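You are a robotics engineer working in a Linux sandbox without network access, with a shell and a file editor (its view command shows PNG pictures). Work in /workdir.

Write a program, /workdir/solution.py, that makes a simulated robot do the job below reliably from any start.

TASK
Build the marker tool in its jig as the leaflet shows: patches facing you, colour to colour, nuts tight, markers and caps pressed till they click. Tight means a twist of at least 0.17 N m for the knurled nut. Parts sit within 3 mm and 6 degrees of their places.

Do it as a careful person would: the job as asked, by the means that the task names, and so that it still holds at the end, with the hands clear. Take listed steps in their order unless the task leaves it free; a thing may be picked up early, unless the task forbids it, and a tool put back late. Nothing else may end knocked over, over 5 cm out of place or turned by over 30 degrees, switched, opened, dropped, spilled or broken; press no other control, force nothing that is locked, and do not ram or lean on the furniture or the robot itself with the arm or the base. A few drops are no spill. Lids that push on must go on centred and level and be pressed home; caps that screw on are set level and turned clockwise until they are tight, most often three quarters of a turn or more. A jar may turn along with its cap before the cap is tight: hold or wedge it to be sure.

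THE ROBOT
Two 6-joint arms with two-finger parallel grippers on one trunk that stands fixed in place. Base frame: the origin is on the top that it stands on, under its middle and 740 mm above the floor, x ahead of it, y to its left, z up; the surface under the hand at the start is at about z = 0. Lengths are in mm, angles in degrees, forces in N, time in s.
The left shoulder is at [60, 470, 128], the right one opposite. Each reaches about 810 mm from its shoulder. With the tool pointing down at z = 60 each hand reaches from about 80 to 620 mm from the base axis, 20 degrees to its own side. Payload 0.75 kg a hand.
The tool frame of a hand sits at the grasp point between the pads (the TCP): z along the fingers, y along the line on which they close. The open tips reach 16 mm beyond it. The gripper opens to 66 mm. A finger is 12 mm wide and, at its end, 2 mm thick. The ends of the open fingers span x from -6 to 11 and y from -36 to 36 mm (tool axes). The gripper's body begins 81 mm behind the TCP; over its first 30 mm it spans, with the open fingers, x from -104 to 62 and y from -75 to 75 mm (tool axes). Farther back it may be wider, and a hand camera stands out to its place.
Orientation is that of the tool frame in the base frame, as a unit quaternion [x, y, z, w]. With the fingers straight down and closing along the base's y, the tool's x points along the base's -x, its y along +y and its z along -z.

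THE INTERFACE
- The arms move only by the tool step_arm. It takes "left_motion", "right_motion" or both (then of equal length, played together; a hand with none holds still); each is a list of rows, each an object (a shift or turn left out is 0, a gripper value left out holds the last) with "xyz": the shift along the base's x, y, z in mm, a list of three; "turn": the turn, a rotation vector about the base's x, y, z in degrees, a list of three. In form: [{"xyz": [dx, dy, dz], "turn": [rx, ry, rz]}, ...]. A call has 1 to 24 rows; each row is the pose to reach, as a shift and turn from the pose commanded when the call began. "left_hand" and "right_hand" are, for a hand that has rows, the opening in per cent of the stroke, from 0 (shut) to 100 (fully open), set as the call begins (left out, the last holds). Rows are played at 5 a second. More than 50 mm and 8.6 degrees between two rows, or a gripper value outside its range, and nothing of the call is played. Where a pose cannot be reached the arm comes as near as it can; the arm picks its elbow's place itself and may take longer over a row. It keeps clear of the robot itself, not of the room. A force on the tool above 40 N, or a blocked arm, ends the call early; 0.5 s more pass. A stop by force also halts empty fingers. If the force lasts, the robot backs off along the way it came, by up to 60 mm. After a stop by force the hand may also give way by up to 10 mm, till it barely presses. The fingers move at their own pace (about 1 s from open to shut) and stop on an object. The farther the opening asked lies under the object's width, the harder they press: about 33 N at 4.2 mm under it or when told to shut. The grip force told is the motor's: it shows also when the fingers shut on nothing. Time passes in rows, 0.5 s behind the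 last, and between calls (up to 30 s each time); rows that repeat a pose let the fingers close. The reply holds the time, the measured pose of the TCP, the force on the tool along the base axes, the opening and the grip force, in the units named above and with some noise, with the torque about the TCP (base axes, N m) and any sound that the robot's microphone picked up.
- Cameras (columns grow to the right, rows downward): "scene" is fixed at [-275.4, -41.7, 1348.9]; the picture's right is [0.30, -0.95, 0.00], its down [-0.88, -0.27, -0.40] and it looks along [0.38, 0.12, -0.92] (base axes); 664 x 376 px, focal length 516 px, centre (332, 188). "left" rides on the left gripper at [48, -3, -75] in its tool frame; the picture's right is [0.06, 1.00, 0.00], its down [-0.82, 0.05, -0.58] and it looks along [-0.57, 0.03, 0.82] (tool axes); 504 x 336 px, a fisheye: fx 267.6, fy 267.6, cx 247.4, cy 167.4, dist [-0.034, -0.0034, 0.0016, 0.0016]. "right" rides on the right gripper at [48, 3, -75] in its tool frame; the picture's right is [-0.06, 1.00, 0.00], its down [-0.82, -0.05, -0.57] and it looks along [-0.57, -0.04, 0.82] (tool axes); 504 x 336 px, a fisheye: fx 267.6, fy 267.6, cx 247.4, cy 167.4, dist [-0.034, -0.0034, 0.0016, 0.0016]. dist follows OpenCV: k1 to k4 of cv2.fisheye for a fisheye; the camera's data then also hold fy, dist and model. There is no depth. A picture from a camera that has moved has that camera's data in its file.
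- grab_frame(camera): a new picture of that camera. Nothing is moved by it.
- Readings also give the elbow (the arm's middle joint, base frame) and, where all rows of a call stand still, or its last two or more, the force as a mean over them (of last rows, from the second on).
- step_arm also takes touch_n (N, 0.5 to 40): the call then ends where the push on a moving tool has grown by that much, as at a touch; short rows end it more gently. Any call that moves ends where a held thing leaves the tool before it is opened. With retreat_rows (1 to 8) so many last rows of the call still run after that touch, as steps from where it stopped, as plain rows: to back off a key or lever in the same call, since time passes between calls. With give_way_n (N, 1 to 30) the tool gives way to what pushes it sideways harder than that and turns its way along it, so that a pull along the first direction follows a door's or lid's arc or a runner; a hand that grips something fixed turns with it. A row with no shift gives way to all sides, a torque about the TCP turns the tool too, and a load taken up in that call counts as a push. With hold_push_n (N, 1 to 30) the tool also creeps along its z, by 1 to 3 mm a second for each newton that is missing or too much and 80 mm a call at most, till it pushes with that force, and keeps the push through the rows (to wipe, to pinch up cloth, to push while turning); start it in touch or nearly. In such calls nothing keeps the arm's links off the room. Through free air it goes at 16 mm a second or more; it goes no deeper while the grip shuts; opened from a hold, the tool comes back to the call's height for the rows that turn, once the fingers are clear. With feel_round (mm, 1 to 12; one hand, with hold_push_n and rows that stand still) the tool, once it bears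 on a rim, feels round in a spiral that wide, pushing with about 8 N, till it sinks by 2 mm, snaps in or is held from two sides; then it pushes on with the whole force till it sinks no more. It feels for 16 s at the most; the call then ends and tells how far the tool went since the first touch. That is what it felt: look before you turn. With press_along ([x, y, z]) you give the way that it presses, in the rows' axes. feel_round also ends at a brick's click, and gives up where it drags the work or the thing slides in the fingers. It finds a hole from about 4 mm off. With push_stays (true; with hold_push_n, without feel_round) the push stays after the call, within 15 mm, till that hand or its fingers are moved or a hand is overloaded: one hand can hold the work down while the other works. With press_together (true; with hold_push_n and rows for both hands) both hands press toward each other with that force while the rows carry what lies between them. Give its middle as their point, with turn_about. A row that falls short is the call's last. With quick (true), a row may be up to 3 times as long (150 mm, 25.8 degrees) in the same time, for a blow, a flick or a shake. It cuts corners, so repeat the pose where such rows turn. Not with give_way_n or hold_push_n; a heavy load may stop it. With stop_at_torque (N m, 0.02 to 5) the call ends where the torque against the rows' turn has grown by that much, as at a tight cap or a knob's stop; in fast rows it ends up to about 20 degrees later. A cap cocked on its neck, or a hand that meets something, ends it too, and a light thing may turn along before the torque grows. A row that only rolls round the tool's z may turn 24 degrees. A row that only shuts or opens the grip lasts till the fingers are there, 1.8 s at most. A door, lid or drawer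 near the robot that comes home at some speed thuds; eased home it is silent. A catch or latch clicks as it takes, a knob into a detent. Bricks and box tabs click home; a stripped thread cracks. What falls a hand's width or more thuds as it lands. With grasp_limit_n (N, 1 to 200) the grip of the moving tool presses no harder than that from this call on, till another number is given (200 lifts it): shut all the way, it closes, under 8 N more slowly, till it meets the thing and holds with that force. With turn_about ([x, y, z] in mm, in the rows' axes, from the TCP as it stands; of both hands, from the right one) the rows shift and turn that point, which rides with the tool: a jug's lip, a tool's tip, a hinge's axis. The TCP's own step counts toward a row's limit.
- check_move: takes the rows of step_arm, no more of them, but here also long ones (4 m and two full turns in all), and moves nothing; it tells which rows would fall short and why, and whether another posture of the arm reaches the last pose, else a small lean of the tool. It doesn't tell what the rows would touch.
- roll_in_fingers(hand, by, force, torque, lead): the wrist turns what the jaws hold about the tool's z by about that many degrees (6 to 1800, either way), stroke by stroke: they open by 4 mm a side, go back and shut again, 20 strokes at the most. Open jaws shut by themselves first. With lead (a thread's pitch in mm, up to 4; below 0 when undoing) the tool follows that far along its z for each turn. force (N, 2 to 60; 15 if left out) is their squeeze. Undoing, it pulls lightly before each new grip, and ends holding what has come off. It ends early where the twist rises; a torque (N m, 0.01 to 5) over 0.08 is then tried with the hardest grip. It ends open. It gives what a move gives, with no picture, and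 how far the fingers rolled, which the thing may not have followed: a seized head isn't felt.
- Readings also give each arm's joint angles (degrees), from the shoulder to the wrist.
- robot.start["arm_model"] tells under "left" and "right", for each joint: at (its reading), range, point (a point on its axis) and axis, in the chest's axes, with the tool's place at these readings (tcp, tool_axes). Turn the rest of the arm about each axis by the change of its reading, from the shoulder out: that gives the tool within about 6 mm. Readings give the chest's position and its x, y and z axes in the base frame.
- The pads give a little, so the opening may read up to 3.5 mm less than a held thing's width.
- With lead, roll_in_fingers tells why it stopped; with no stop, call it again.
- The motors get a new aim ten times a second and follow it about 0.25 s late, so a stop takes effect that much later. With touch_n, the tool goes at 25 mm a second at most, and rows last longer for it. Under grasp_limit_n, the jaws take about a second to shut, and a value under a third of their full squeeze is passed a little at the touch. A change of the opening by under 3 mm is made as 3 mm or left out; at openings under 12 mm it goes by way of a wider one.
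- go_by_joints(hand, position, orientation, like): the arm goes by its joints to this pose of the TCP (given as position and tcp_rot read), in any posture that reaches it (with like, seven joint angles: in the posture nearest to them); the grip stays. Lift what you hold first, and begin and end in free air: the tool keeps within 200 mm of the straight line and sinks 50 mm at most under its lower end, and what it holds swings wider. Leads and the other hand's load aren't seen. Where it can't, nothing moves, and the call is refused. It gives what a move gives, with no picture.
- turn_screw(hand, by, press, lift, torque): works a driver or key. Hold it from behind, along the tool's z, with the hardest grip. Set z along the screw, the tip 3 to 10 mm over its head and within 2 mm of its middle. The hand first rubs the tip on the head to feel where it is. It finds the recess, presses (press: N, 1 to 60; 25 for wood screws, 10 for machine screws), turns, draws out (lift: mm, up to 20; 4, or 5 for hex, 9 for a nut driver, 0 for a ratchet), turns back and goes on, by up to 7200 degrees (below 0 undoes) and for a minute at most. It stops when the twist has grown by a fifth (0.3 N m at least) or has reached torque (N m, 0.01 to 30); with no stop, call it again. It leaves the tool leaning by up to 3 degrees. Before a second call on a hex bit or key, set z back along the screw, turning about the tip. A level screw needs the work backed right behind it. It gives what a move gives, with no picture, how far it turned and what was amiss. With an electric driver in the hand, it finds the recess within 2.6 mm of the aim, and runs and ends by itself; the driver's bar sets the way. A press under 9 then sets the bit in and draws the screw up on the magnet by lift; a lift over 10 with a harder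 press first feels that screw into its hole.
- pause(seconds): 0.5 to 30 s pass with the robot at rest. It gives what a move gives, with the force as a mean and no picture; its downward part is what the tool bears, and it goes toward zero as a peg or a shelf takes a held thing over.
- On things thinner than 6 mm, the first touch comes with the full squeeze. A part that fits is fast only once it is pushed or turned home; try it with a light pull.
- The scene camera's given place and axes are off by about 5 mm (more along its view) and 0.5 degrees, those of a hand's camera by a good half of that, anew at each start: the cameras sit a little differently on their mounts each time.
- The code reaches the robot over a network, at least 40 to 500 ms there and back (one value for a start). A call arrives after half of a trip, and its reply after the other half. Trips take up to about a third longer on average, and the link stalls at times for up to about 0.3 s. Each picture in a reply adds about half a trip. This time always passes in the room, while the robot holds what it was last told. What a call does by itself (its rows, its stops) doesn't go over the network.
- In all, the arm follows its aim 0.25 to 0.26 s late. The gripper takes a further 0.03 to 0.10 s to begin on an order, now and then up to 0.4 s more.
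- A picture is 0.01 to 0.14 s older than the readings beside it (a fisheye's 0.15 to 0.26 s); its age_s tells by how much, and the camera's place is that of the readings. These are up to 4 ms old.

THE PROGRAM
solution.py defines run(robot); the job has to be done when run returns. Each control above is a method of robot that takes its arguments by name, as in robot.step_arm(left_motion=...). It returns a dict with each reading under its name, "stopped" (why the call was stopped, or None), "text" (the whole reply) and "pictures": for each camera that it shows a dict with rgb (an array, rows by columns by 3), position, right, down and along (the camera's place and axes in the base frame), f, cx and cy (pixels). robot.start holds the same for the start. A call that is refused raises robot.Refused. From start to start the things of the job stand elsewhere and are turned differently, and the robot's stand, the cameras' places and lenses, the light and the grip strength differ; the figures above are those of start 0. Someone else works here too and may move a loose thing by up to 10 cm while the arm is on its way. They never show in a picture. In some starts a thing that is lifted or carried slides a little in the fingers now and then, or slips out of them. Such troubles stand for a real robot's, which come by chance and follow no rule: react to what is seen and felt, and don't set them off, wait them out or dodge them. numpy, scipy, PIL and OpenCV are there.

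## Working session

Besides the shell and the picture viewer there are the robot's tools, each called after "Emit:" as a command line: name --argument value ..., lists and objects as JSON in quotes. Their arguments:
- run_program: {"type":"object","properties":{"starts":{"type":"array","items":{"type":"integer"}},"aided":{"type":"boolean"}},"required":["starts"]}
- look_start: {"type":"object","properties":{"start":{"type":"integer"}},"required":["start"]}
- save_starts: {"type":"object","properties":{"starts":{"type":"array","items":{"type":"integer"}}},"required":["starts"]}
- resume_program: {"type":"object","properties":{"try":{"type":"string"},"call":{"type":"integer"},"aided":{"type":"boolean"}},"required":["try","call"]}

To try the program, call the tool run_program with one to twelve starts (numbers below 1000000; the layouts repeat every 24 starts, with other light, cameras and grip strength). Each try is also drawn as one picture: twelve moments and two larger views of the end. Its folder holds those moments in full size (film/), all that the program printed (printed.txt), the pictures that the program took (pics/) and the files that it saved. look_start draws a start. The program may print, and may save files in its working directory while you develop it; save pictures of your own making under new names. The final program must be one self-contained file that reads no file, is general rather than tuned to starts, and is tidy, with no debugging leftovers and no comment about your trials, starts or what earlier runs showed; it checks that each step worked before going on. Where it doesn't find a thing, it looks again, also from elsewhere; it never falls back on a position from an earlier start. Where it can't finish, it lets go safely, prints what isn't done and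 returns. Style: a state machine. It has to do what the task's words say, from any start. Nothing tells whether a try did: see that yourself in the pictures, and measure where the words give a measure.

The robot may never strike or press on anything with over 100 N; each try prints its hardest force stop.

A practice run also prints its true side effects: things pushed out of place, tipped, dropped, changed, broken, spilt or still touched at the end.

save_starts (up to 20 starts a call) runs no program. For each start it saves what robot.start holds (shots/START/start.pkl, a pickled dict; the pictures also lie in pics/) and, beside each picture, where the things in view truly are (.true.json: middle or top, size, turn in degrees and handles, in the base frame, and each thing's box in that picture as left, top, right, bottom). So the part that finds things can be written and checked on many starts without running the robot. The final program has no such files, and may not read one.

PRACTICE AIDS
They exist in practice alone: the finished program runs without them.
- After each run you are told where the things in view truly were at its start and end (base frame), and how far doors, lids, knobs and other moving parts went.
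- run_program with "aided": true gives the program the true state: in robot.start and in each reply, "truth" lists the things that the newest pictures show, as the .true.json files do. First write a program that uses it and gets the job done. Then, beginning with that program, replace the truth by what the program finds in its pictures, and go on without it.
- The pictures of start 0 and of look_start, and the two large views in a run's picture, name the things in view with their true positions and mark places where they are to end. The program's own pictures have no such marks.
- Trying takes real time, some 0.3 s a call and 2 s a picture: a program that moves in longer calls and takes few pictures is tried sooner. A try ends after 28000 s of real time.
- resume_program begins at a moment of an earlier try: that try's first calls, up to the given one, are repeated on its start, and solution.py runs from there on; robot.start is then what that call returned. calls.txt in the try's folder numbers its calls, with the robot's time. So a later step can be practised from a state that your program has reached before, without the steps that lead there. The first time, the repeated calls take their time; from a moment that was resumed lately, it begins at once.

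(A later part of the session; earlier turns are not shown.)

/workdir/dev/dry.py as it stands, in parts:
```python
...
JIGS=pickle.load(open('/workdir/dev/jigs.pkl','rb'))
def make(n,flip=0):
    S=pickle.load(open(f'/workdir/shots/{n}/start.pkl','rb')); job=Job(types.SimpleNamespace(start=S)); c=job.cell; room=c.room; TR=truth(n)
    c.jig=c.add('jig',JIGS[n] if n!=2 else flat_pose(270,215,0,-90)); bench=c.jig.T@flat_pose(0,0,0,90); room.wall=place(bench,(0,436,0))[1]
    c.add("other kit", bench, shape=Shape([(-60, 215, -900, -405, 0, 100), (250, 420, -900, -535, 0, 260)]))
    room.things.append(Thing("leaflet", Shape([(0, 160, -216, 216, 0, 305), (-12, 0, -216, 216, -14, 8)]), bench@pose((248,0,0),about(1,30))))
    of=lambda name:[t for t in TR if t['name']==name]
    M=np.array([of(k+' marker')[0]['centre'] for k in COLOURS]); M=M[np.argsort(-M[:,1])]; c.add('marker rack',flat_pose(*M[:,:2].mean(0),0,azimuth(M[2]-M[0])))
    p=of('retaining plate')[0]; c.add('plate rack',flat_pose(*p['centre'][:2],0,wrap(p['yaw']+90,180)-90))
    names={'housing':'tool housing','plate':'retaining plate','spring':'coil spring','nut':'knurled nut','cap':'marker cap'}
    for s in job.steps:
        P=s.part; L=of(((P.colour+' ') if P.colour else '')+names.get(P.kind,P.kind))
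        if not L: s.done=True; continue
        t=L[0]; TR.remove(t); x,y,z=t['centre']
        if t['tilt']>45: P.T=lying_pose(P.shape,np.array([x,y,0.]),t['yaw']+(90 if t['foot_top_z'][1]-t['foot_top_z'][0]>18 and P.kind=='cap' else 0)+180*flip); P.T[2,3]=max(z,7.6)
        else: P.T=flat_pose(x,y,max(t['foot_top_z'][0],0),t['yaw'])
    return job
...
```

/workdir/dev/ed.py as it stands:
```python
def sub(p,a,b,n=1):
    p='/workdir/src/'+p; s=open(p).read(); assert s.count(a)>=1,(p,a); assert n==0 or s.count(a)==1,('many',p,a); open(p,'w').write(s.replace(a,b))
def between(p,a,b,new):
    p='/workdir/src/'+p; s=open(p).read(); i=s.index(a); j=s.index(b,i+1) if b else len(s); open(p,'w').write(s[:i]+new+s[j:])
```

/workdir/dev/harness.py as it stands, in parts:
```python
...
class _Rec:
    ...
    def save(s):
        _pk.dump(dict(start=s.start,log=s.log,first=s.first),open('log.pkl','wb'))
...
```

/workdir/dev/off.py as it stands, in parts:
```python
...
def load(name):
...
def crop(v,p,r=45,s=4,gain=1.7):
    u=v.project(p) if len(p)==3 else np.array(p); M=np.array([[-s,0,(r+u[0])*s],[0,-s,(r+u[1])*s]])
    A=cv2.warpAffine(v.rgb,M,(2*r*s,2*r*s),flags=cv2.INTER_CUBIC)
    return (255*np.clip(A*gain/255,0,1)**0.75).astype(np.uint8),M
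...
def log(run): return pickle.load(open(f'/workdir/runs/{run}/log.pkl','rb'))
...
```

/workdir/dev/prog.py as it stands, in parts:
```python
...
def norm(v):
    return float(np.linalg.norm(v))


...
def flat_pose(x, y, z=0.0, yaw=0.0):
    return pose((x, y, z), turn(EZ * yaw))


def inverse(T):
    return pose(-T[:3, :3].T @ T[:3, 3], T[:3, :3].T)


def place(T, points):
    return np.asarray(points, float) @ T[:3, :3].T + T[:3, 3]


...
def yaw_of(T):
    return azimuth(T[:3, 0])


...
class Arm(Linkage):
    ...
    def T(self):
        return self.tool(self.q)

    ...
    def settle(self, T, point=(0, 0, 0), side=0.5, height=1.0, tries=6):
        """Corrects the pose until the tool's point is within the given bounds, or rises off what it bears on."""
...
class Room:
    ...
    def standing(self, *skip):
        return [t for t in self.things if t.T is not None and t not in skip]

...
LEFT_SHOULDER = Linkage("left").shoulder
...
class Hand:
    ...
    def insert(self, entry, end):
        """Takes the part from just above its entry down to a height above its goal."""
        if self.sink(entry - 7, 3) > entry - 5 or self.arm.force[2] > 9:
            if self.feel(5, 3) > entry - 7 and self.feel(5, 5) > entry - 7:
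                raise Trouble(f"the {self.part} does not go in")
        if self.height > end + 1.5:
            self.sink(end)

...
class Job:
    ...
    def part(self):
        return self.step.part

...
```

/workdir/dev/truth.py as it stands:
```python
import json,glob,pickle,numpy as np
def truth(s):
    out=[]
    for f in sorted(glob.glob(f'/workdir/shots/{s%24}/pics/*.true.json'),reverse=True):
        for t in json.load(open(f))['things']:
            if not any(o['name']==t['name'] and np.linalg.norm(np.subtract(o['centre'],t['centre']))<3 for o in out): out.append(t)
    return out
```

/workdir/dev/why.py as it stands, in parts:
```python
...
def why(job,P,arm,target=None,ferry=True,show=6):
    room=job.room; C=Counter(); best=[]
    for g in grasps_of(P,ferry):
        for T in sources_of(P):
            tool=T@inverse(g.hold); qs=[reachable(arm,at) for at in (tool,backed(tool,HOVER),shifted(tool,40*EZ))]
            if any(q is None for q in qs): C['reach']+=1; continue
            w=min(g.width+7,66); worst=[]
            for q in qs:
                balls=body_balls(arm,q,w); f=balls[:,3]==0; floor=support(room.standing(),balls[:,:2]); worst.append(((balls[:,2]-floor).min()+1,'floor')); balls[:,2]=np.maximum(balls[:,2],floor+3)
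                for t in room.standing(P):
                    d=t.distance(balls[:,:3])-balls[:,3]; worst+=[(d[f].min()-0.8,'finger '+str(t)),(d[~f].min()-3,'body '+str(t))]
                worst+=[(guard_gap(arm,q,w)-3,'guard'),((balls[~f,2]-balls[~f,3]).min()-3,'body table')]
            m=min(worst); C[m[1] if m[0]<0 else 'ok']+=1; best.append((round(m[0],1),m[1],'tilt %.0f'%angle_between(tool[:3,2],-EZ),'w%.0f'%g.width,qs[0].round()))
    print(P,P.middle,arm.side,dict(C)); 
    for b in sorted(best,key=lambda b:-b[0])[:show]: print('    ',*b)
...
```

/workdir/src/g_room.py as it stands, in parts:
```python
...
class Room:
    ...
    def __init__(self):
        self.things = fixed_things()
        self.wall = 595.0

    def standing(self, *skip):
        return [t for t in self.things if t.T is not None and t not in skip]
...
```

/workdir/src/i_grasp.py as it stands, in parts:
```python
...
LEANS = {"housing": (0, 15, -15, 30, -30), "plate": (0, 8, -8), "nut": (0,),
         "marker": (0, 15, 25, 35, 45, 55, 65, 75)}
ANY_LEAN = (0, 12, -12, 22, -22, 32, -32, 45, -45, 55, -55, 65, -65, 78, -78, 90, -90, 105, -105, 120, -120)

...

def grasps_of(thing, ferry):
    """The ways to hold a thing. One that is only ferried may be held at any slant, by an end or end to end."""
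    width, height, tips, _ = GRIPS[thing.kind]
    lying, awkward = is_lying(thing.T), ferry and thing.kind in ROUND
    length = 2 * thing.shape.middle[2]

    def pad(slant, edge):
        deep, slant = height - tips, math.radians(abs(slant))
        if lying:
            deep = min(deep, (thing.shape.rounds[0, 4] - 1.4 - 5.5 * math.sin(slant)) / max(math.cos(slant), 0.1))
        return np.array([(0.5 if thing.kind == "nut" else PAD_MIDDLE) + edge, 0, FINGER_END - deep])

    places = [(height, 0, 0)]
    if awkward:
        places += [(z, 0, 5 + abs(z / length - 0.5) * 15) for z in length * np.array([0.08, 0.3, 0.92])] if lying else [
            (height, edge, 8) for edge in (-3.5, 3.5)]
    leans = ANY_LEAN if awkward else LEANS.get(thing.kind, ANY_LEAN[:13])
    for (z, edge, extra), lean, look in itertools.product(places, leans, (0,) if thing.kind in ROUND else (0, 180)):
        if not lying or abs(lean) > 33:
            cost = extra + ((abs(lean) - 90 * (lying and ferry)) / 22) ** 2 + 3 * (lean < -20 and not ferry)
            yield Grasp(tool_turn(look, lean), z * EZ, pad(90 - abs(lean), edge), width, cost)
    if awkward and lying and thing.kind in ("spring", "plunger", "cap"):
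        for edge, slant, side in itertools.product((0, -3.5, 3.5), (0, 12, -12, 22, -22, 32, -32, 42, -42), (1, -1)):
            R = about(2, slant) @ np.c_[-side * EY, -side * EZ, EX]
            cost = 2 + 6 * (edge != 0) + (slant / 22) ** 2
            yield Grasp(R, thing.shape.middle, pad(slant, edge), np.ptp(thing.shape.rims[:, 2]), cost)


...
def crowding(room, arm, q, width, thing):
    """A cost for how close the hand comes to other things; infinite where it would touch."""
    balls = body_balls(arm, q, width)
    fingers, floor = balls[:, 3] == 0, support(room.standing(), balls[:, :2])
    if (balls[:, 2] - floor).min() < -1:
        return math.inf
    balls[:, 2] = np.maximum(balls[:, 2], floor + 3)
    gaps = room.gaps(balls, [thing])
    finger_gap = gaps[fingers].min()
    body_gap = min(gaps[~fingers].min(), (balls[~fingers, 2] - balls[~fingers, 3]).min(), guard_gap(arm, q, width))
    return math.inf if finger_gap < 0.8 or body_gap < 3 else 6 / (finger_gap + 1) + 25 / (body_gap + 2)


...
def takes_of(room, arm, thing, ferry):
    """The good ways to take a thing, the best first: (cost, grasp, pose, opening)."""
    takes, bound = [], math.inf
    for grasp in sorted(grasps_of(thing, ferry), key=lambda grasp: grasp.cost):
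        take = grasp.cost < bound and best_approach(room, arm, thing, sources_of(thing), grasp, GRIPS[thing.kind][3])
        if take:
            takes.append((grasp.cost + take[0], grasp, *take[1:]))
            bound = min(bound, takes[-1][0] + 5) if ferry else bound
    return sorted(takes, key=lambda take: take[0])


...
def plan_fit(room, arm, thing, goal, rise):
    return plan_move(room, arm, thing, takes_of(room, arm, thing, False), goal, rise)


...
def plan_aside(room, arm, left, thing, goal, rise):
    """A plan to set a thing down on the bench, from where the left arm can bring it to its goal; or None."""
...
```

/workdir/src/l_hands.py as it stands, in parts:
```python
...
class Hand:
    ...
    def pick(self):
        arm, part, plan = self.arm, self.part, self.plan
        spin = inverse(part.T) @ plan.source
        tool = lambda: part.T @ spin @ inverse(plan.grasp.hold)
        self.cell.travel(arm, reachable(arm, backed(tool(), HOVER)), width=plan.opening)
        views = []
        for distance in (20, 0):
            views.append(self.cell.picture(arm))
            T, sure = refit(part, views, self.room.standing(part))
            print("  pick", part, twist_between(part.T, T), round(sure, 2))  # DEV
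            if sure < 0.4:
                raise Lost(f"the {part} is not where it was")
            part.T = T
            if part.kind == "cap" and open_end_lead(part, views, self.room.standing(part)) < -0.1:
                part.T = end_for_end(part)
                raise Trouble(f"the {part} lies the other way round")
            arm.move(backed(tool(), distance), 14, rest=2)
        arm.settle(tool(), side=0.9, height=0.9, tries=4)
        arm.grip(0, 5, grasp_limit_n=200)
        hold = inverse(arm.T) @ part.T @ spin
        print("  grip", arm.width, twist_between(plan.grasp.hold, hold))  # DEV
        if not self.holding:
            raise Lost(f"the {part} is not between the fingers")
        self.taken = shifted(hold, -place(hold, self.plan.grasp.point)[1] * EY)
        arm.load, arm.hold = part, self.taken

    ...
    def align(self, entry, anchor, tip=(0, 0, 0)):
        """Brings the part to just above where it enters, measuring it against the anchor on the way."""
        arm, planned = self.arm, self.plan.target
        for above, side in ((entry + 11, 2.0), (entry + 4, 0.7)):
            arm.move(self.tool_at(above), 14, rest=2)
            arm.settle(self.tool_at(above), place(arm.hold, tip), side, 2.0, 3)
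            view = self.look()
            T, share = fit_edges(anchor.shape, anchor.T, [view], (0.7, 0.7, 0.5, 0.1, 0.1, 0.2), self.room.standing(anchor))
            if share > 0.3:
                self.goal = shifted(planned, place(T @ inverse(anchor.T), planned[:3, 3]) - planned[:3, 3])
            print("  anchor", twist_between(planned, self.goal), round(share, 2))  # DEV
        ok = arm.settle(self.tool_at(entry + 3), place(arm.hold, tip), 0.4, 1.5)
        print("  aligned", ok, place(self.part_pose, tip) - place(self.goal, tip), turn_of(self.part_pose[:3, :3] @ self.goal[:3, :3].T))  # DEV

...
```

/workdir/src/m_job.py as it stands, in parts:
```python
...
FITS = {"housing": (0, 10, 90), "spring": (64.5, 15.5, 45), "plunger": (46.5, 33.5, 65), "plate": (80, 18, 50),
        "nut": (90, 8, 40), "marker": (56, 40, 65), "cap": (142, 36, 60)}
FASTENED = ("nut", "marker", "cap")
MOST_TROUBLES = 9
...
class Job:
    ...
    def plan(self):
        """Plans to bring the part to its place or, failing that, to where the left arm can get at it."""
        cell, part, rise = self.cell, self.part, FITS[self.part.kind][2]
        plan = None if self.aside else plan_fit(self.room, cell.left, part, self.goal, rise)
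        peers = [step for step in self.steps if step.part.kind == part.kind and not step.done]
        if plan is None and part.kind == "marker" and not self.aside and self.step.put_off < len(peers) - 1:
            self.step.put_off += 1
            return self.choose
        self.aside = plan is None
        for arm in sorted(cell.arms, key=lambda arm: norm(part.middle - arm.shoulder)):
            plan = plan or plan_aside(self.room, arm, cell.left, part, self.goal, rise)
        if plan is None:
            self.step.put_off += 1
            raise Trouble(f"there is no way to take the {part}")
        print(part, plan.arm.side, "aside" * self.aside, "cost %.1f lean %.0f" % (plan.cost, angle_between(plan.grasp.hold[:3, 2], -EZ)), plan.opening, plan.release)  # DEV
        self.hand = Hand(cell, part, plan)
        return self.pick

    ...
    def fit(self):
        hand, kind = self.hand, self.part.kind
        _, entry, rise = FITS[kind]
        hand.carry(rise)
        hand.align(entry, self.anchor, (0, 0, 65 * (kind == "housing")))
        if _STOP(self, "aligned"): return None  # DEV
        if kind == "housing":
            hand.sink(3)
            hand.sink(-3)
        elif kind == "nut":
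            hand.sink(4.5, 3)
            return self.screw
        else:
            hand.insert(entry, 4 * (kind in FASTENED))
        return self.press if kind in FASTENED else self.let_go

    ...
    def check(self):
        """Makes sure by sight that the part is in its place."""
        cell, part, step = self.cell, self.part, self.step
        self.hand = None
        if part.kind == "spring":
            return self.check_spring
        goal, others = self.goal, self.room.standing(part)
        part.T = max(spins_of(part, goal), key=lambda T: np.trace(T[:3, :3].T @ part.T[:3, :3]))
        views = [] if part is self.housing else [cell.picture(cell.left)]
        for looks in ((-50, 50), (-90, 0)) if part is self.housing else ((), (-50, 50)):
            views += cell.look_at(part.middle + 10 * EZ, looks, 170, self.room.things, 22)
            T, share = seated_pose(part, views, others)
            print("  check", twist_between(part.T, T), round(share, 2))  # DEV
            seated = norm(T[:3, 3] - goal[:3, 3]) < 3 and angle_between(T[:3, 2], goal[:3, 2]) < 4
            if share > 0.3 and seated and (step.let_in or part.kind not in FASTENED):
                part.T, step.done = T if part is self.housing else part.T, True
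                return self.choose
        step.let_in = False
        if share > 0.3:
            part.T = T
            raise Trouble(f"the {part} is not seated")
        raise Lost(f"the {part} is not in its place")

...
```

```bash
cd /workdir/dev; cat > /tmp/w2.py <<'E'
import sys; sys.path.insert(0,'/workdir/dev')
from why import *
for n,k,sides in ((12,15,(0,1)),(17,14,(0,1)),(20,None,(0,))):
    job=make(n); P=job.steps[k].part if k else min((s.part for s in job.steps[1:4]),key=lambda p:norm(p.middle-LEFT_SHOULDER))
    if k:
        for s in job.steps[10:13]: s.part.T=None
    print(n,[ (str(t),t.T[:3,3].round(),round(yaw_of(t.T))) for t in job.room.standing() if t.kind in('jig','marker rack')], job.room.wall)
    for side in sides: why(job,P,job.cell.arms[side],show=4)
E
timeout 300 python3 /tmp/w2.py; cat /tmp/dry1.txt | tail -5; python3 - <<'E'
from PIL import Image
import glob
ims=[Image.open(glob.glob(f'/workdir/shots/{n}/pics/*scene.png')[0]).resize((996,564),Image.LANCZOS) for n in (12,17)]
W=Image.new('RGB',(996,1128)); [W.paste(i,(0,564*k)) for k,i in enumerate(ims)]; W.save('/workdir/v/a.png')
E
```

```text
12 [('jig', array([216., 171.,   0.]), -90), ('marker rack', array([ 324., -116.,    0.]), -87)] 607.4228299368558
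orange cap [ 298. -175.   16.] left {'reach': 216, 'finger marker rack': 4}
     -11.8 finger marker rack tilt 30 w15 [ 66.  53.  48.  14.  52. -28.]
     -11.8 finger marker rack tilt 30 w15 [ 66.  57.  41.  13.  55. -27.]
     -12.9 finger marker rack tilt 30 w15 [ 66.  52.  51.  14.  50. 151.]
     -12.9 finger marker rack tilt 30 w15 [ 66.  55.  45.  14.  53. 152.]
orange cap [ 298. -175.   16.] right {'body other kit': 81, 'reach': 110, 'finger marker rack': 29}
     -1.6 body other kit tilt 0 w49 [ 51.  15. 111.   0.  54.  49.]
     -1.6 body other kit tilt 0 w49 [  52.   14.  112.    0.   54. -130.]
     -2.2 finger marker rack tilt 0 w49 [  51.   15.  111.    0.   54. -131.]
     -4.1 body other kit tilt 12 w49 [ 56.  12. 116. -14.  45.  63.]
17 [('jig', array([274., 227.,   0.]), -90), ('marker rack', array([395., -30.,   0.]), -90)] 663.1367857803125
purple cap [ 394. -153.    8.] left {'reach': 217, 'finger marker rack': 3}
     -5.3 finger marker rack tilt 42 w49 [63. 55. 50. -6. 33.  8.]
     -7.7 finger marker rack tilt 42 w49 [63. 55. 52. -6. 32.  9.]
     -10.0 finger marker rack tilt 42 w49 [63. 54. 53. -6. 31.  9.]
purple cap [ 394. -153.    8.] right {'reach': 135, 'body other kit': 33, 'finger other kit': 40, 'finger marker rack': 9, 'body marker rack': 3}
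     -0.7 finger marker rack tilt 32 w49 [ 56.  37.  81. -30.  78. 125.]
     -1.3 finger marker rack tilt 32 w49 [ 56.  37.  81. -30.  78. -55.]
     -2.3 finger marker rack tilt 22 w49 [ 53.  34.  83. -22.  72. -60.]
     -2.4 finger other kit tilt 32 w49 [ 56.  37.  81. -30.  78. 124.]
20 [('jig', array([223., 160.,  -0.]), -90), ('marker rack', array([341., -78.,   0.]), -91)] 596.1153140693809
spring [175. 538.  15.] left {'guard': 482, 'body foot': 115, 'reach': 633, 'ok': 54, 'body plate': 24, 'body table': 56, 'body plate rack': 5, 'floor': 143}
     11.0 guard tilt 22 w20 [-32.  -9. 146.   1.  65.   2.]
     10.5 guard tilt 32 w20 [-33.  -0. 140.   1.  72.   2.]
     9.3 guard tilt 22 w20 [-26.  -9. 146.  -3.  65.  -5.]
     8.9 guard tilt 32 w20 [-26.  -0. 141.  -3.  72.  -4.]
19 1 22s spring[193, 495, 10] l>aside(end) c9 l90; nut[229, -99, 10] r>aside c4 l0; purple cap[107, 155, 8] l c20 l65; orange cap[372, 76, 8] l c20 l65
20 0 29s FAIL spring [175, 538, 15] ; nut[402, -121, 10] r>aside c5 l12; teal cap[135, 8, 8] l c21 l65; orange cap[77, -12, 8] r>aside(end) c18 l90; orange cap[140, -20, 7] l c16 l65
20 1 31s FAIL spring [175, 538, 15] ; nut[402, -121, 10] r>aside c5 l12; teal cap[135, 8, 8] l>aside c5 l90; orange cap[77, -12, 8] r>aside(end) c12 l90; orange cap[140, -20, 7] l c16 l65
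21 0 25s spring[154, 188, 10] l>aside(end) c7 l90; nut[76, -57, 10] r>aside c6 l22; teal cap[264, -194, 8] r>aside c13 l78; teal cap[140, -20, 7] l c15 l45; purple cap[98, 190, 8] l c20 l65; orange cap[362, 37, 8] l>aside c4 l90
21 1 27s spring[154, 188, 10] l>aside(end) c7 l90; nut[76, -57, 10] r>aside c6 l22; teal cap[264, -194, 8] r>aside c10 l105; teal cap[140, -20, 7] l c19 l65; purple cap[98, 190, 8] l>aside c4 l90; orange cap[362, 37, 8] l c19 l65
```

View /workdir/v/a.png

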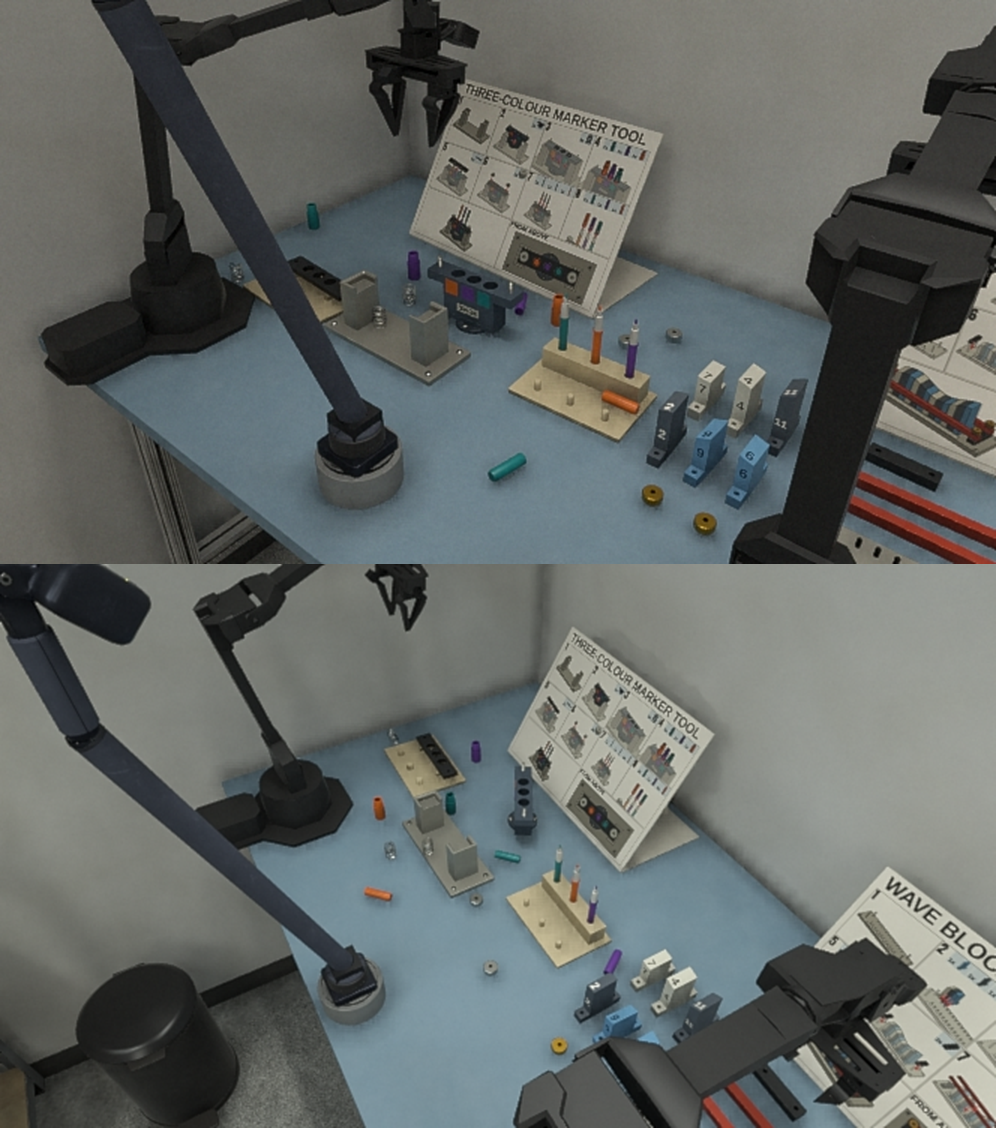

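```bash
cd /workdir/dev; cat > /tmp/w3.py <<'E'
import sys; sys.path.insert(0,'/workdir/dev')
from dry import *
import glob,json
for n in range(24):
    jig=JIGS[n] if n!=2 else flat_pose(270,215,0,-90); bench=jig@flat_pose(0,0,0,90)
    seen={}
    for f in glob.glob(f'/workdir/shots/{n}/pics/*.true.json'):
        J=json.load(open(f)); J=J['things'] if isinstance(J,dict) else J
        for t in J:
            if 'slice' in t['name'] or 'thumb' in t['name']:
                p=place(inverse(bench),t['centre'] if 'centre' in t else t['middle']); seen[tuple(p.round())]=(t['name'][:7],p.round().astype(int).tolist(),np.round(t['size']).astype(int).tolist())
    print(n,[v for k,v in sorted(seen.items(),key=lambda kv:-kv[0][1]) if k[1]>-450])
E
timeout 100 python3 /tmp/w3.py; grep -h "contour slice" /workdir/runs/*/calls.txt | head -2; cat /workdir/shots/12/pics/*scene*.true.json | head -c 900
```

```text
0 []
1 []
2 []
3 []
4 []
5 []
6 []
7 []
8 []
9 []
10 []
11 []
12 []
13 []
14 []
15 []
16 []
17 []
18 []
19 []
20 []
21 []
22 []
23 []
{"time_s": 0.0, "things": [{"name": "tool housing", "centre": [334.0, 108.0, 49.0], "size": [156.0, 60.0, 98.0], "yaw": -87.0, "tilt": 0, "foot_top_z": [0.0, 98.0], "box": [285, 170, 349, 223]}, {"name": "retaining plate", "centre": [251.0, 372.0, 21.0], "size": [156.0, 34.0, 10.0], "yaw": -95.0, "tilt": 0, "foot_top_z": [16.0, 26.0], "box": [192, 170, 228, 201]}, {"name": "coil spring", "centre": [181.0, 501.0, 15.0], "size": [21.0, 20.0, 30.0], "yaw": -14.0, "tilt": 0, "foot_top_z": [0.0, 30.0], "box": [153, 175, 163, 188]}, {"name": "orange plunger", "centre": [416.0, 8.0, 25.0], "size": [22.0, 22.0, 50.0], "yaw": -58.0, "tilt": 0, "foot_top_z": [0.0, 50.0], "box": [367, 196, 376, 218]}, {"name": "coil spring", "centre": [228.0, 206.0, 25.0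], "size": [21.0, 20.0, 30.0], "yaw": -110.0, "tilt": 0, "foot_top_z": [10.0, 40.0], "box": [248, 204, 258, 219]}, {"name": "purple plunger", "cent
```

```bash
cd /workdir/dev; cat > /tmp/w3.py <<'E'
import sys; sys.path.insert(0,'/workdir/dev')
from dry import *
import glob,json
for run in ('044_start54','043_start54','040_start60','041_start64','037_start26'):
    L=pickle.load(open(f'/workdir/runs/{run}/log.pkl','rb')); n=int(run.split('start')[1])%24
    jig=JIGS[n] if n!=2 else flat_pose(270,215,0,-90); bench=jig@flat_pose(0,0,0,90); seen={}
    for name,k,d in L['log']:
        for t in d.get('truth') or []:
            if 'slice' in t['name'] or 'thumb' in t['name']:
                p=place(inverse(bench),t['centre']); seen[tuple(p.round())]=(t['name'][:7],p.round().astype(int).tolist(),np.round(t['size']).astype(int).tolist(),t['yaw'])
    print(run,*[v for k,v in sorted(seen.items(),key=lambda kv:-kv[0][1]) if k[1]>-550],sep='\n  ')
E
timeout 100 python3 /tmp/w3.py; sed -n 1,60p off.py
```

```text
044_start54
  ('contour', [52, -429, 39], [18, 78, 77], -88.0)
  ('thumb n', [-39, -457, 8], [24, 24, 16], 90.0)
  ('contour', [51, -481, 33], [18, 78, 66], -93.0)
  ('contour', [161, -482, 38], [18, 78, 76], -91.0)
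  ('thumb n', [-39, -522, 8], [24, 24, 16], 90.0)
  ('contour', [51, -533, 31], [18, 78, 63], -91.0)
  ('contour', [161, -534, 43], [18, 78, 86], -89.0)
043_start54
040_start60
041_start64
  ('contour', [72, -410, 39], [18, 78, 77], -88.0)
  ('thumb n', [-18, -439, 8], [24, 24, 16], 90.0)
037_start26
  ('contour', [55, -421, 39], [18, 78, 77], -88.0)
  ('contour', [165, -421, 28], [18, 78, 57], -91.0)
  ('thumb n', [-35, -450, 8], [24, 24, 16], 90.0)
  ('contour', [165, -473, 38], [18, 78, 76], -91.0)
  ('contour', [55, -525, 31], [18, 78, 63], -91.0)
import sys,pickle,glob,time,types
import numpy as np
np.set_printoptions(suppress=True,precision=2,linewidth=170)
SRC=''.join(open(f).read() for f in sorted(glob.glob('/workdir/src/*.py')))
import os; open('/workdir/dev/prog.%d'%os.getpid(),'w').write(SRC); os.replace('/workdir/dev/prog.%d'%os.getpid(),'/workdir/dev/prog.py'); sys.path.insert(0,'/workdir/dev'); sys.dont_write_bytecode=True
import prog; from prog import *
def load(name):
    D=pickle.load(open(f'/workdir/runs/{name}/log.pkl','rb'))
    cell=types.SimpleNamespace(robot=types.SimpleNamespace(start=D['start']))
    arms=[Arm(cell,h) for h in('left','right')]; views=[]
    for n,(c,k,r) in enumerate(D['log']):
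        if 'left_position' in r:
            for a in arms: a.take(r)
        if c=='grab_frame' and k['camera']!='scene':
            v=View(arms[k['camera']=='right'],r['pictures'][k['camera']]); v.call=n+1; v.truth=r.get('truth'); views.append(v)
    return arms,views,D
def sheet(ims,cols,f='/workdir/v/a.png'):
    w=max(i.shape[1] for i in ims);h=max(i.shape[0] for i in ims); M=np.zeros((h*((len(ims)+cols-1)//cols),w*cols,3),np.uint8)
    for k,i in enumerate(ims): M[(k//cols)*h:(k//cols)*h+i.shape[0],(k%cols)*w:(k%cols)*w+i.shape[1]]=i if i.ndim==3 else i[...,None]
    cv2.imwrite(f,M[...,::-1])
def ortho(views,o,ex,ey,w,h,s=5,mincos=0.5,grid=10,gain=1.6):
    o,ex,ey=map(lambda a:np.array(a,float),(o,ex,ey)); n=np.cross(ex,ey)
    u,v=np.meshgrid((np.arange(int(w*s))+.5)/s-w/2,h/2-(np.arange(int(h*s))+.5)/s); P=o+u[...,None]*ex+v[...,None]*ey
    L=[sample(V.rgb,V.project(P),cv2.INTER_CUBIC) for V in views if unit(V.eye-o)@n>mincos]
    A=(255*np.clip(np.median(L,0)*gain/255,0,1)**0.75).astype(np.uint8)
    for x in np.arange(-(w//2//grid)*grid,w/2,grid):
        for y in np.arange(-(h//2//grid)*grid,h/2,grid): cv2.circle(A,(int((x+w/2)*s),int((h/2-y)*s)),1+int(x==0 and y==0),(255,255,0) if x and y else (255,0,0),-1)
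    return A
def load19():
    arms,views,D=load('009_start19'); fixes,Ts=pickle.load(open('/workdir/dev/c19.pkl','rb'))
    for a,f in zip(arms,fixes): a.fix[:]=f
    for v in views: v.locate()
    for v,T in zip(views,Ts): v.set_pose(T)
    return arms,views,D
def crop(v,p,r=45,s=4,gain=1.7):
    u=v.project(p) if len(p)==3 else np.array(p); M=np.array([[-s,0,(r+u[0])*s],[0,-s,(r+u[1])*s]])
    A=cv2.warpAffine(v.rgb,M,(2*r*s,2*r*s),flags=cv2.INTER_CUBIC)
    return (255*np.clip(A*gain/255,0,1)**0.75).astype(np.uint8),M
import os
def cal(name,n=None):
    arms,views,D=load(name); f=f'/workdir/runs/{name}/cal.pkl'; views=views[:n]
    if not os.path.exists(f):
        use=[a for a in arms if any(v.arm is a for v in views)]
        pts=calibrate(use,views); pickle.dump(([a.fix for a in arms],[v.T for v in views],pts),open(f,'wb'))
    fixes,Ts,pts=pickle.load(open(f,'rb'))
    for a,x in zip(arms,fixes): a.fix[:]=x
    for v,T in zip(views,Ts): v.locate(); v.set_pose(T)
    return arms,views,pts
RUNS=['010_start%d'%s for s in(29,32,41,47,33,36)]
def big(r): return [Thing(k,SHAPES[k],T) for k,T in pickle.load(open(f'/workdir/runs/{r}/big.pkl','rb'))]
def to_mine(r):
    from truth import truth
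    TR=truth(int(r.split('start')[1])); B={t.kind:t for t in big(r)}
    a=np.array([[t for t in TR if t['name'].endswith(n)][0]['centre'][:2] for n in('housing','plate','orange marker')]); b=np.array([B[k].T[:2,3] for k in('housing','plate','marker rack')])
    A,Bc=a-a.mean(0),b-b.mean(0); th=np.arctan2((A[:,0]*Bc[:,1]-A[:,1]*Bc[:,0]).sum(),(A*Bc).sum()); R=about(2,np.degrees(th))
    T=pose(np.r_[b.mean(0),0]-R@np.r_[a.mean(0),0],R)
    for t in TR: t['p']=place(T,t['centre'])
    return TR
import pickle as _pk
class _U(_pk.Unpickler):
```

```bash
cd /workdir/dev; python3 - <<'E'
from ed import *
sub('k_cell.py','(-60, 215, -900, -405, 0, 100)','(-60, 215, -900, -405, 0, 80)')
E
sed -i 's/-405, 0, 100)/-405, 0, 80)/' dry.py; sed -i "s/worst+=\[(guard_gap(arm,q,w)-3,'guard'),/worst+=[((room.wall-balls[:,1]-balls[:,3]).min()-3,'wall'),(guard_gap(arm,q,w)-3,'guard'),/" why.py; timeout 300 python3 /tmp/w2.py; tail -4 /tmp/dry1.txt;  python3 - <<'E'
from PIL import Image
import glob
ims=[Image.open(glob.glob(f'/workdir/shots/20/pics/*{c}.png')[0]) for c in ('scene','left')]
W=Image.new('RGB',(1300,600)); W.paste(ims[0].crop((80,80,330,280)).resize((750,600),Image.LANCZOS),(0,0)); W.paste(ims[1],(760,0)); W.save('/workdir/v/a.png')
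E
```

```text
12 [('jig', array([216., 171.,   0.]), -90), ('marker rack', array([ 324., -116.,    0.]), -87)] 607.4228299368558
orange cap [ 298. -175.   16.] left {'reach': 216, 'finger marker rack': 4}
     -11.8 finger marker rack tilt 30 w15 [ 66.  53.  48.  14.  52. -28.]
     -11.8 finger marker rack tilt 30 w15 [ 66.  57.  41.  13.  55. -27.]
     -12.9 finger marker rack tilt 30 w15 [ 66.  52.  51.  14.  50. 151.]
     -12.9 finger marker rack tilt 30 w15 [ 66.  55.  45.  14.  53. 152.]
orange cap [ 298. -175.   16.] right {'body other kit': 38, 'reach': 110, 'finger marker rack': 59, 'finger other kit': 1, 'ok': 12}
     2.2 finger marker rack tilt 12 w49 [  57.   11.  118.  -14.   45. -116.]
     2.2 finger marker rack tilt 22 w49 [ 62.  10. 123. -30.  40. -98.]
     2.1 finger marker rack tilt 22 w49 [ 61.  10. 122. -30.  40.  81.]
     1.8 floor tilt 12 w49 [  57.   11.  118.  -14.   45. -115.]
17 [('jig', array([274., 227.,   0.]), -90), ('marker rack', array([395., -30.,   0.]), -90)] 663.1367857803125
purple cap [ 394. -153.    8.] left {'reach': 217, 'finger marker rack': 3}
     -5.3 finger marker rack tilt 42 w49 [63. 55. 50. -6. 33.  8.]
     -7.7 finger marker rack tilt 42 w49 [63. 55. 52. -6. 32.  9.]
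     -10.0 finger marker rack tilt 42 w49 [63. 54. 53. -6. 31.  9.]
purple cap [ 394. -153.    8.] right {'reach': 135, 'body other kit': 16, 'finger other kit': 57, 'finger marker rack': 9, 'body marker rack': 3}
     -0.7 finger marker rack tilt 32 w49 [ 56.  37.  81. -30.  78. 125.]
     -1.3 finger marker rack tilt 32 w49 [ 56.  37.  81. -30.  78. -55.]
     -1.8 finger other kit tilt 12 w15 [42. 41. 68.  2. 82. 10.]
     -2.3 finger marker rack tilt 22 w49 [ 53.  34.  83. -22.  72. -60.]
20 [('jig', array([223., 160.,  -0.]), -90), ('marker rack', array([341., -78.,   0.]), -91)] 596.1153140693809
spring [175. 538.  15.] left {'wall': 492, 'body foot': 93, 'reach': 633, 'guard': 196, 'body plate': 24, 'body plate rack': 5, 'body table': 6, 'floor': 63}
     -0.8 guard tilt 45 w20 [ -1.   5. 142. -19.  76. 166.]
     -2.6 guard tilt 45 w20 [ -1.   4. 142. -19.  76. 165.]
     -2.8 body plate tilt 55 w20 [  1.  12. 138. -20.  83. 168.]
     -4.3 guard tilt 45 w20 [ -2.   3. 142. -19.  77. 165.]
21 0 25s spring[154, 188, 10] l>aside(end) c7 l90; nut[76, -57, 10] r>aside c6 l22; teal cap[264, -194, 8] r>aside c13 l78; teal cap[140, -20, 7] l c15 l45; purple cap[98, 190, 8] l c20 l65; orange cap[362, 37, 8] l>aside c4 l90
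21 1 27s spring[154, 188, 10] l>aside(end) c7 l90; nut[76, -57, 10] r>aside c6 l22; teal cap[264, -194, 8] r>aside c10 l105; teal cap[140, -20, 7] l c19 l65; purple cap[98, 190, 8] l>aside c4 l90; orange cap[362, 37, 8] l c19 l65
22 0 25s spring[252, 270, 25] l>aside c5 l12; teal cap[225, 137, 18] l>aside(end) c15 l90; nut[191, -98, 10] r>aside c4 l0; orange cap[106, 143, 8] l>aside c5 l105
22 1 31s spring[252, 270, 25] l>aside c5 l12; teal cap[225, 137, 18] l>aside(end) c16 l90; nut[191, -98, 10] r>aside c4 l0; purple cap[223, -48, 8] r>aside c5 l90; purple cap[140, -20, 7] l c16 l65; orange cap[106, 143, 8] l>aside c5 l90
```

View /workdir/v/a.png

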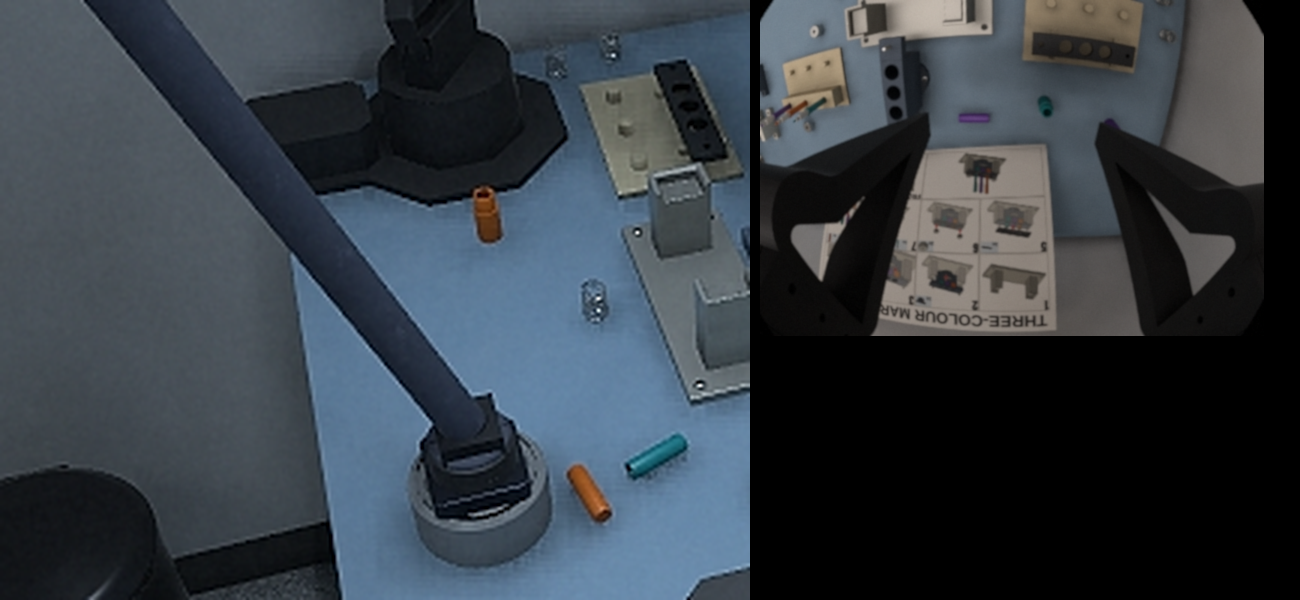

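```bash
cd /workdir/dev; python3 - <<'E'
from ed import *
sub('i_grasp.py','''    leans = ANY_LEAN if awkward else LEANS.get(thing.kind, ANY_LEAN[:13])
''','''    leans = range(-120, 121, 5 if cramped else 10) if awkward else LEANS.get(thing.kind, USUAL_LEANS)
''')
sub('i_grasp.py','ANY_LEAN = (0, 12, -12, 22, -22, 32, -32, 45, -45, 55, -55, 65, -65, 78, -78, 90, -90, 105, -105, 120, -120)','USUAL_LEANS = (0, 12, -12, 22, -22, 32, -32, 45, -45, 55, -55, 65, -65)')
sub('i_grasp.py','def grasps_of(thing, ferry):','def grasps_of(thing, ferry, cramped):')
sub('i_grasp.py','sorted(grasps_of(thing, ferry),','sorted(grasps_of(thing, ferry, room.cramped),')
sub('i_grasp.py','''    return math.inf if finger_gap < 0.8 or body_gap < 3 else 6 / (finger_gap + 1) + 25 / (body_gap + 2)
''','''    if finger_gap < (-0.9 if room.cramped else 0.8) or body_gap < (0.3 if room.cramped else 3):
        return math.inf
    return 6 / (finger_gap + 1) + 25 / (body_gap + 2)
''')
sub('g_room.py','''        self.wall = 595.0
''','''        self.wall = 595.0
        self.cramped = False  # whether grasps may be planned without a margin
''')
between('m_job.py','''        cell, part, rise = self.cell, self.part, FITS[self.part.kind][2]
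        plan = None if''','''        if plan is None:
            self.step.put_off += 1
            raise''','''        cell, part, rise = self.cell, self.part, FITS[self.part.kind][2]
        self.room.cramped = False
        plan = None if self.aside else plan_fit(self.room, cell.left, part, self.goal, rise)
        peers = [step for step in self.steps if step.part.kind == part.kind and not step.done]
        if plan is None and part.kind == "marker" and not self.aside and self.step.put_off < len(peers) - 1:
            self.step.put_off += 1
            return self.choose
        self.aside = plan is None
        arms = sorted(cell.arms, key=lambda arm: norm(part.middle - arm.shoulder))
        for self.room.cramped, arm in itertools.product((False, True), arms):
            plan = plan or plan_aside(self.room, arm, cell.left, part, self.goal, rise)
''')
sub('m_job.py','''        else:
            hand.insert(entry, 4 * (kind in FASTENED))''','''        else:
            hand.insert(CAP_NARROWS if kind == "cap" else entry, 4 * (kind in FASTENED))''')
sub('m_job.py','''FASTENED = (''','''CAP_NARROWS = 22.0  # how far above its place a cap meets the marker's shoulder
FASTENED = (''')
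sub('l_hands.py','''            if share > 0.3:
                self.goal''','''            if share > 0.2:
                self.goal''')
sub('l_hands.py','        ok = arm.settle(','        arm.settle(')
sub('l_hands.py','"  aligned", ok, ','"  aligned", ')
E
sed -i 's/grasps_of(P,ferry)/grasps_of(P,ferry,True)/' why.py
cd ..; python3 dev/build.py x9.py; cd dev; (timeout 1500 python3 dry.py 12 17 20 14 16 13 23 0 1 2 3 4 5 > /tmp/dry1.txt 2>&1 &)
```

```text
(no output)
```

Emit:
run_program --starts '[84]' --aided true

```text
start 84: the program ran to its end; ended at 533 s after 283 calls; force stops 4, the hardest at 43 N; side effects: head plunger purple is still touched; picture: runs/045_start84/film.png
truly, at the start (base frame, mm): tool housing middle [334.0, 108.0, 49.0], turned -87.0 degrees; retaining plate middle [251.0, 372.0, 21.0], turned -95.0 degrees; coil spring middle [181.0, 501.0, 15.0], turned -14.0 degrees; orange plunger middle [416.0, 8.0, 25.0], turned -58.0 degrees; coil spring middle [228.0, 206.0, 25.0], turned -110.0 degrees; purple plunger middle [374.0, 276.0, 25.0], turned 12.0 degrees; coil spring middle [314.0, 228.0, 15.0], turned -117.0 degrees; teal plunger middle [388.0, 552.0, 25.0], turned -152.0 degrees; orange marker middle [324.0, -116.0, 69.0], turned 93.0 degrees; orange marker cap middle [298.0, -175.0, 16.0], turned -88.0 degrees; purple marker middle [326.0, -168.0, 69.0], turned 93.0 degrees; purple marker cap middle [417.0, 80.0, 8.0], turned 29.0 degrees; teal marker middle [321.0, -64.0, 69.0], turned 93.0 degrees; teal marker cap middle [117.0, -127.0, 8.0], turned 169.0 degrees; knurled nut middle [430.0, -106.0, 8.0], turned 143.0 degrees; knurled nut middle [489.0, -152.0, 8.0], turned -85.0 degrees
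truly, at the end (base frame, mm): tool housing middle [220.0, 165.0, 59.0], turned -90.0 degrees; retaining plate middle [251.0, 372.0, 21.0], turned -95.0 degrees; orange plunger middle [416.0, 8.0, 25.0], turned -58.0 degrees; coil spring middle [222.0, 162.0, 98.0], turned -8.0 degrees; purple plunger middle [220.0, 164.0, 134.0], turned -46.0 degrees; coil spring middle [220.0, 195.0, 41.0], turned -177.0 degrees; teal plunger middle [221.0, 135.0, 81.0], turned 176.0 degrees; orange marker middle [324.0, -116.0, 69.0], turned 93.0 degrees; orange marker cap middle [298.0, -175.0, 16.0], turned -88.0 degrees; purple marker middle [326.0, -168.0, 69.0], turned 93.0 degrees; purple marker cap middle [417.0, 80.0, 8.0], turned 29.0 degrees; teal marker middle [321.0, -64.0, 69.0], turned 93.0 degrees; teal marker cap middle [117.0, -127.0, 8.0], turned 169.0 degrees; knurled nut middle [430.0, -106.0, 8.0], turned 143.0 degrees; knurled nut middle [489.0, -152.0, 8.0], turned -85.0 degrees; contour slice middle [275.0, -360.0, 31.0], turned -91.0 degrees
r
purple plunger left  cost 4.5 lean 0 38 38
  pick purple plunger [ 0.87 -0.69 -0.55 -0.11 -0.33 -0.08] 0.94
  pick purple plunger [ 0.   -0.04 -0.69 -0.15  0.12 -0.04] 0.93
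  grip 16.5 [-0.06  0.1  -0.44  0.17  0.25  0.15]
  hold [-0.03  0.36  0.25 -0.25  0.09  0.  ] [0.78 0.78 0.78 0.43] 16.5
  hold [-1.05 -0.15  0.98  0.27 -0.58 -0.01] [0.49 0.56 0.53 0.35] 16.5
  anchor [-0.22  0.41 -1.14  0.    0.    0.  ] 0.63
  hold [-0.87 -0.33  0.99  0.65 -0.27 -0.01] [0.51 0.48 0.38 0.35] 16.6
  anchor [-0.25  0.33 -1.28  0.    0.    0.  ] 0.63
  aligned [-0.5   0.96 48.66] [0.28 0.22 0.11]
  sink 26.5 [-0.08 -1.41 48.26 -0.91 -0.68 -0.03] [-0.6  0.9  1.2] stopped in row 8 (left hand): the force on the tool passed its limit at 43 N (the readings are from after the stop); the commanded pose is now the measured one
  feel [-10.08  -3.41  48.53  -1.33  -1.01   0.14] 
  feel [-20.86  -2.61  29.08   0.19  -0.06   0.  ] stopped in row 2 (left hand): it sank and bears again, or is held from two sides; the commanded pose is now the measured one
trouble: the purple plunger does not go in
  hold [-0.28  0.18 -0.05 -0.12 -0.07  0.  ] [0.61 0.59 0.59 0.37] 16.5
  anchor [ 0.17 -0.47 -1.18  0.    0.    0.  ] 0.65
trouble: the left arm was stopped: stopped in row 4 (left hand): the force on the tool passed its limit at 43 N (the readings are from after the stop); the commanded pose is now the measured one
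  hold [-0.62  0.08  0.69  0.24 -0.37 -0.01] [0.55 0.58 0.51 0.32] 16.5
  anchor [-0.04 -0.04 -1.41  0.    0.    0.  ] 0.69
trouble: the left arm was stopped: stopped in row 4 (left hand): the force on the tool passed its limit at 43 N (the readings are from after the stop); the commanded pose is now the measured one
  hold [-0.55  0.23  0.83 -0.08 -0.28 -0.  ] [0.51 0.5  0.51 0.34] 16.5
  anchor [-0.13  0.09 -1.26  0.    0.    0.  ] 0.66
trouble: the left arm was stopped: stopped in row 4 (left hand): the force on the tool passed its limit at 40 N (the readings are from after the stop); the commanded pose is now the measured one
  hold [-0.32  0.07  1.13  0.16  0.17  0.  ] [0.49 0.53 0.53 0.39] 16.5
  anchor [-0.18 -0.13 -1.11  0.    0.    0.  ] 0.65
  hold [-0.96  0.26  1.   -0.1  -0.83  0.  ] [0.53 0.53 0.53 0.37] 16.5
  anchor [-0.13 -0.37 -1.24  0.    0.    0.  ] 0.66
  aligned [-0.11 -0.42 48.87] [-0.03 -0.11  0.07]
not done: purple plunger, orange plunger, plate, nut, nut, teal marker, purple marker, orange marker, teal cap, purple cap, orange cap
real 381 s cpu 87 s
```

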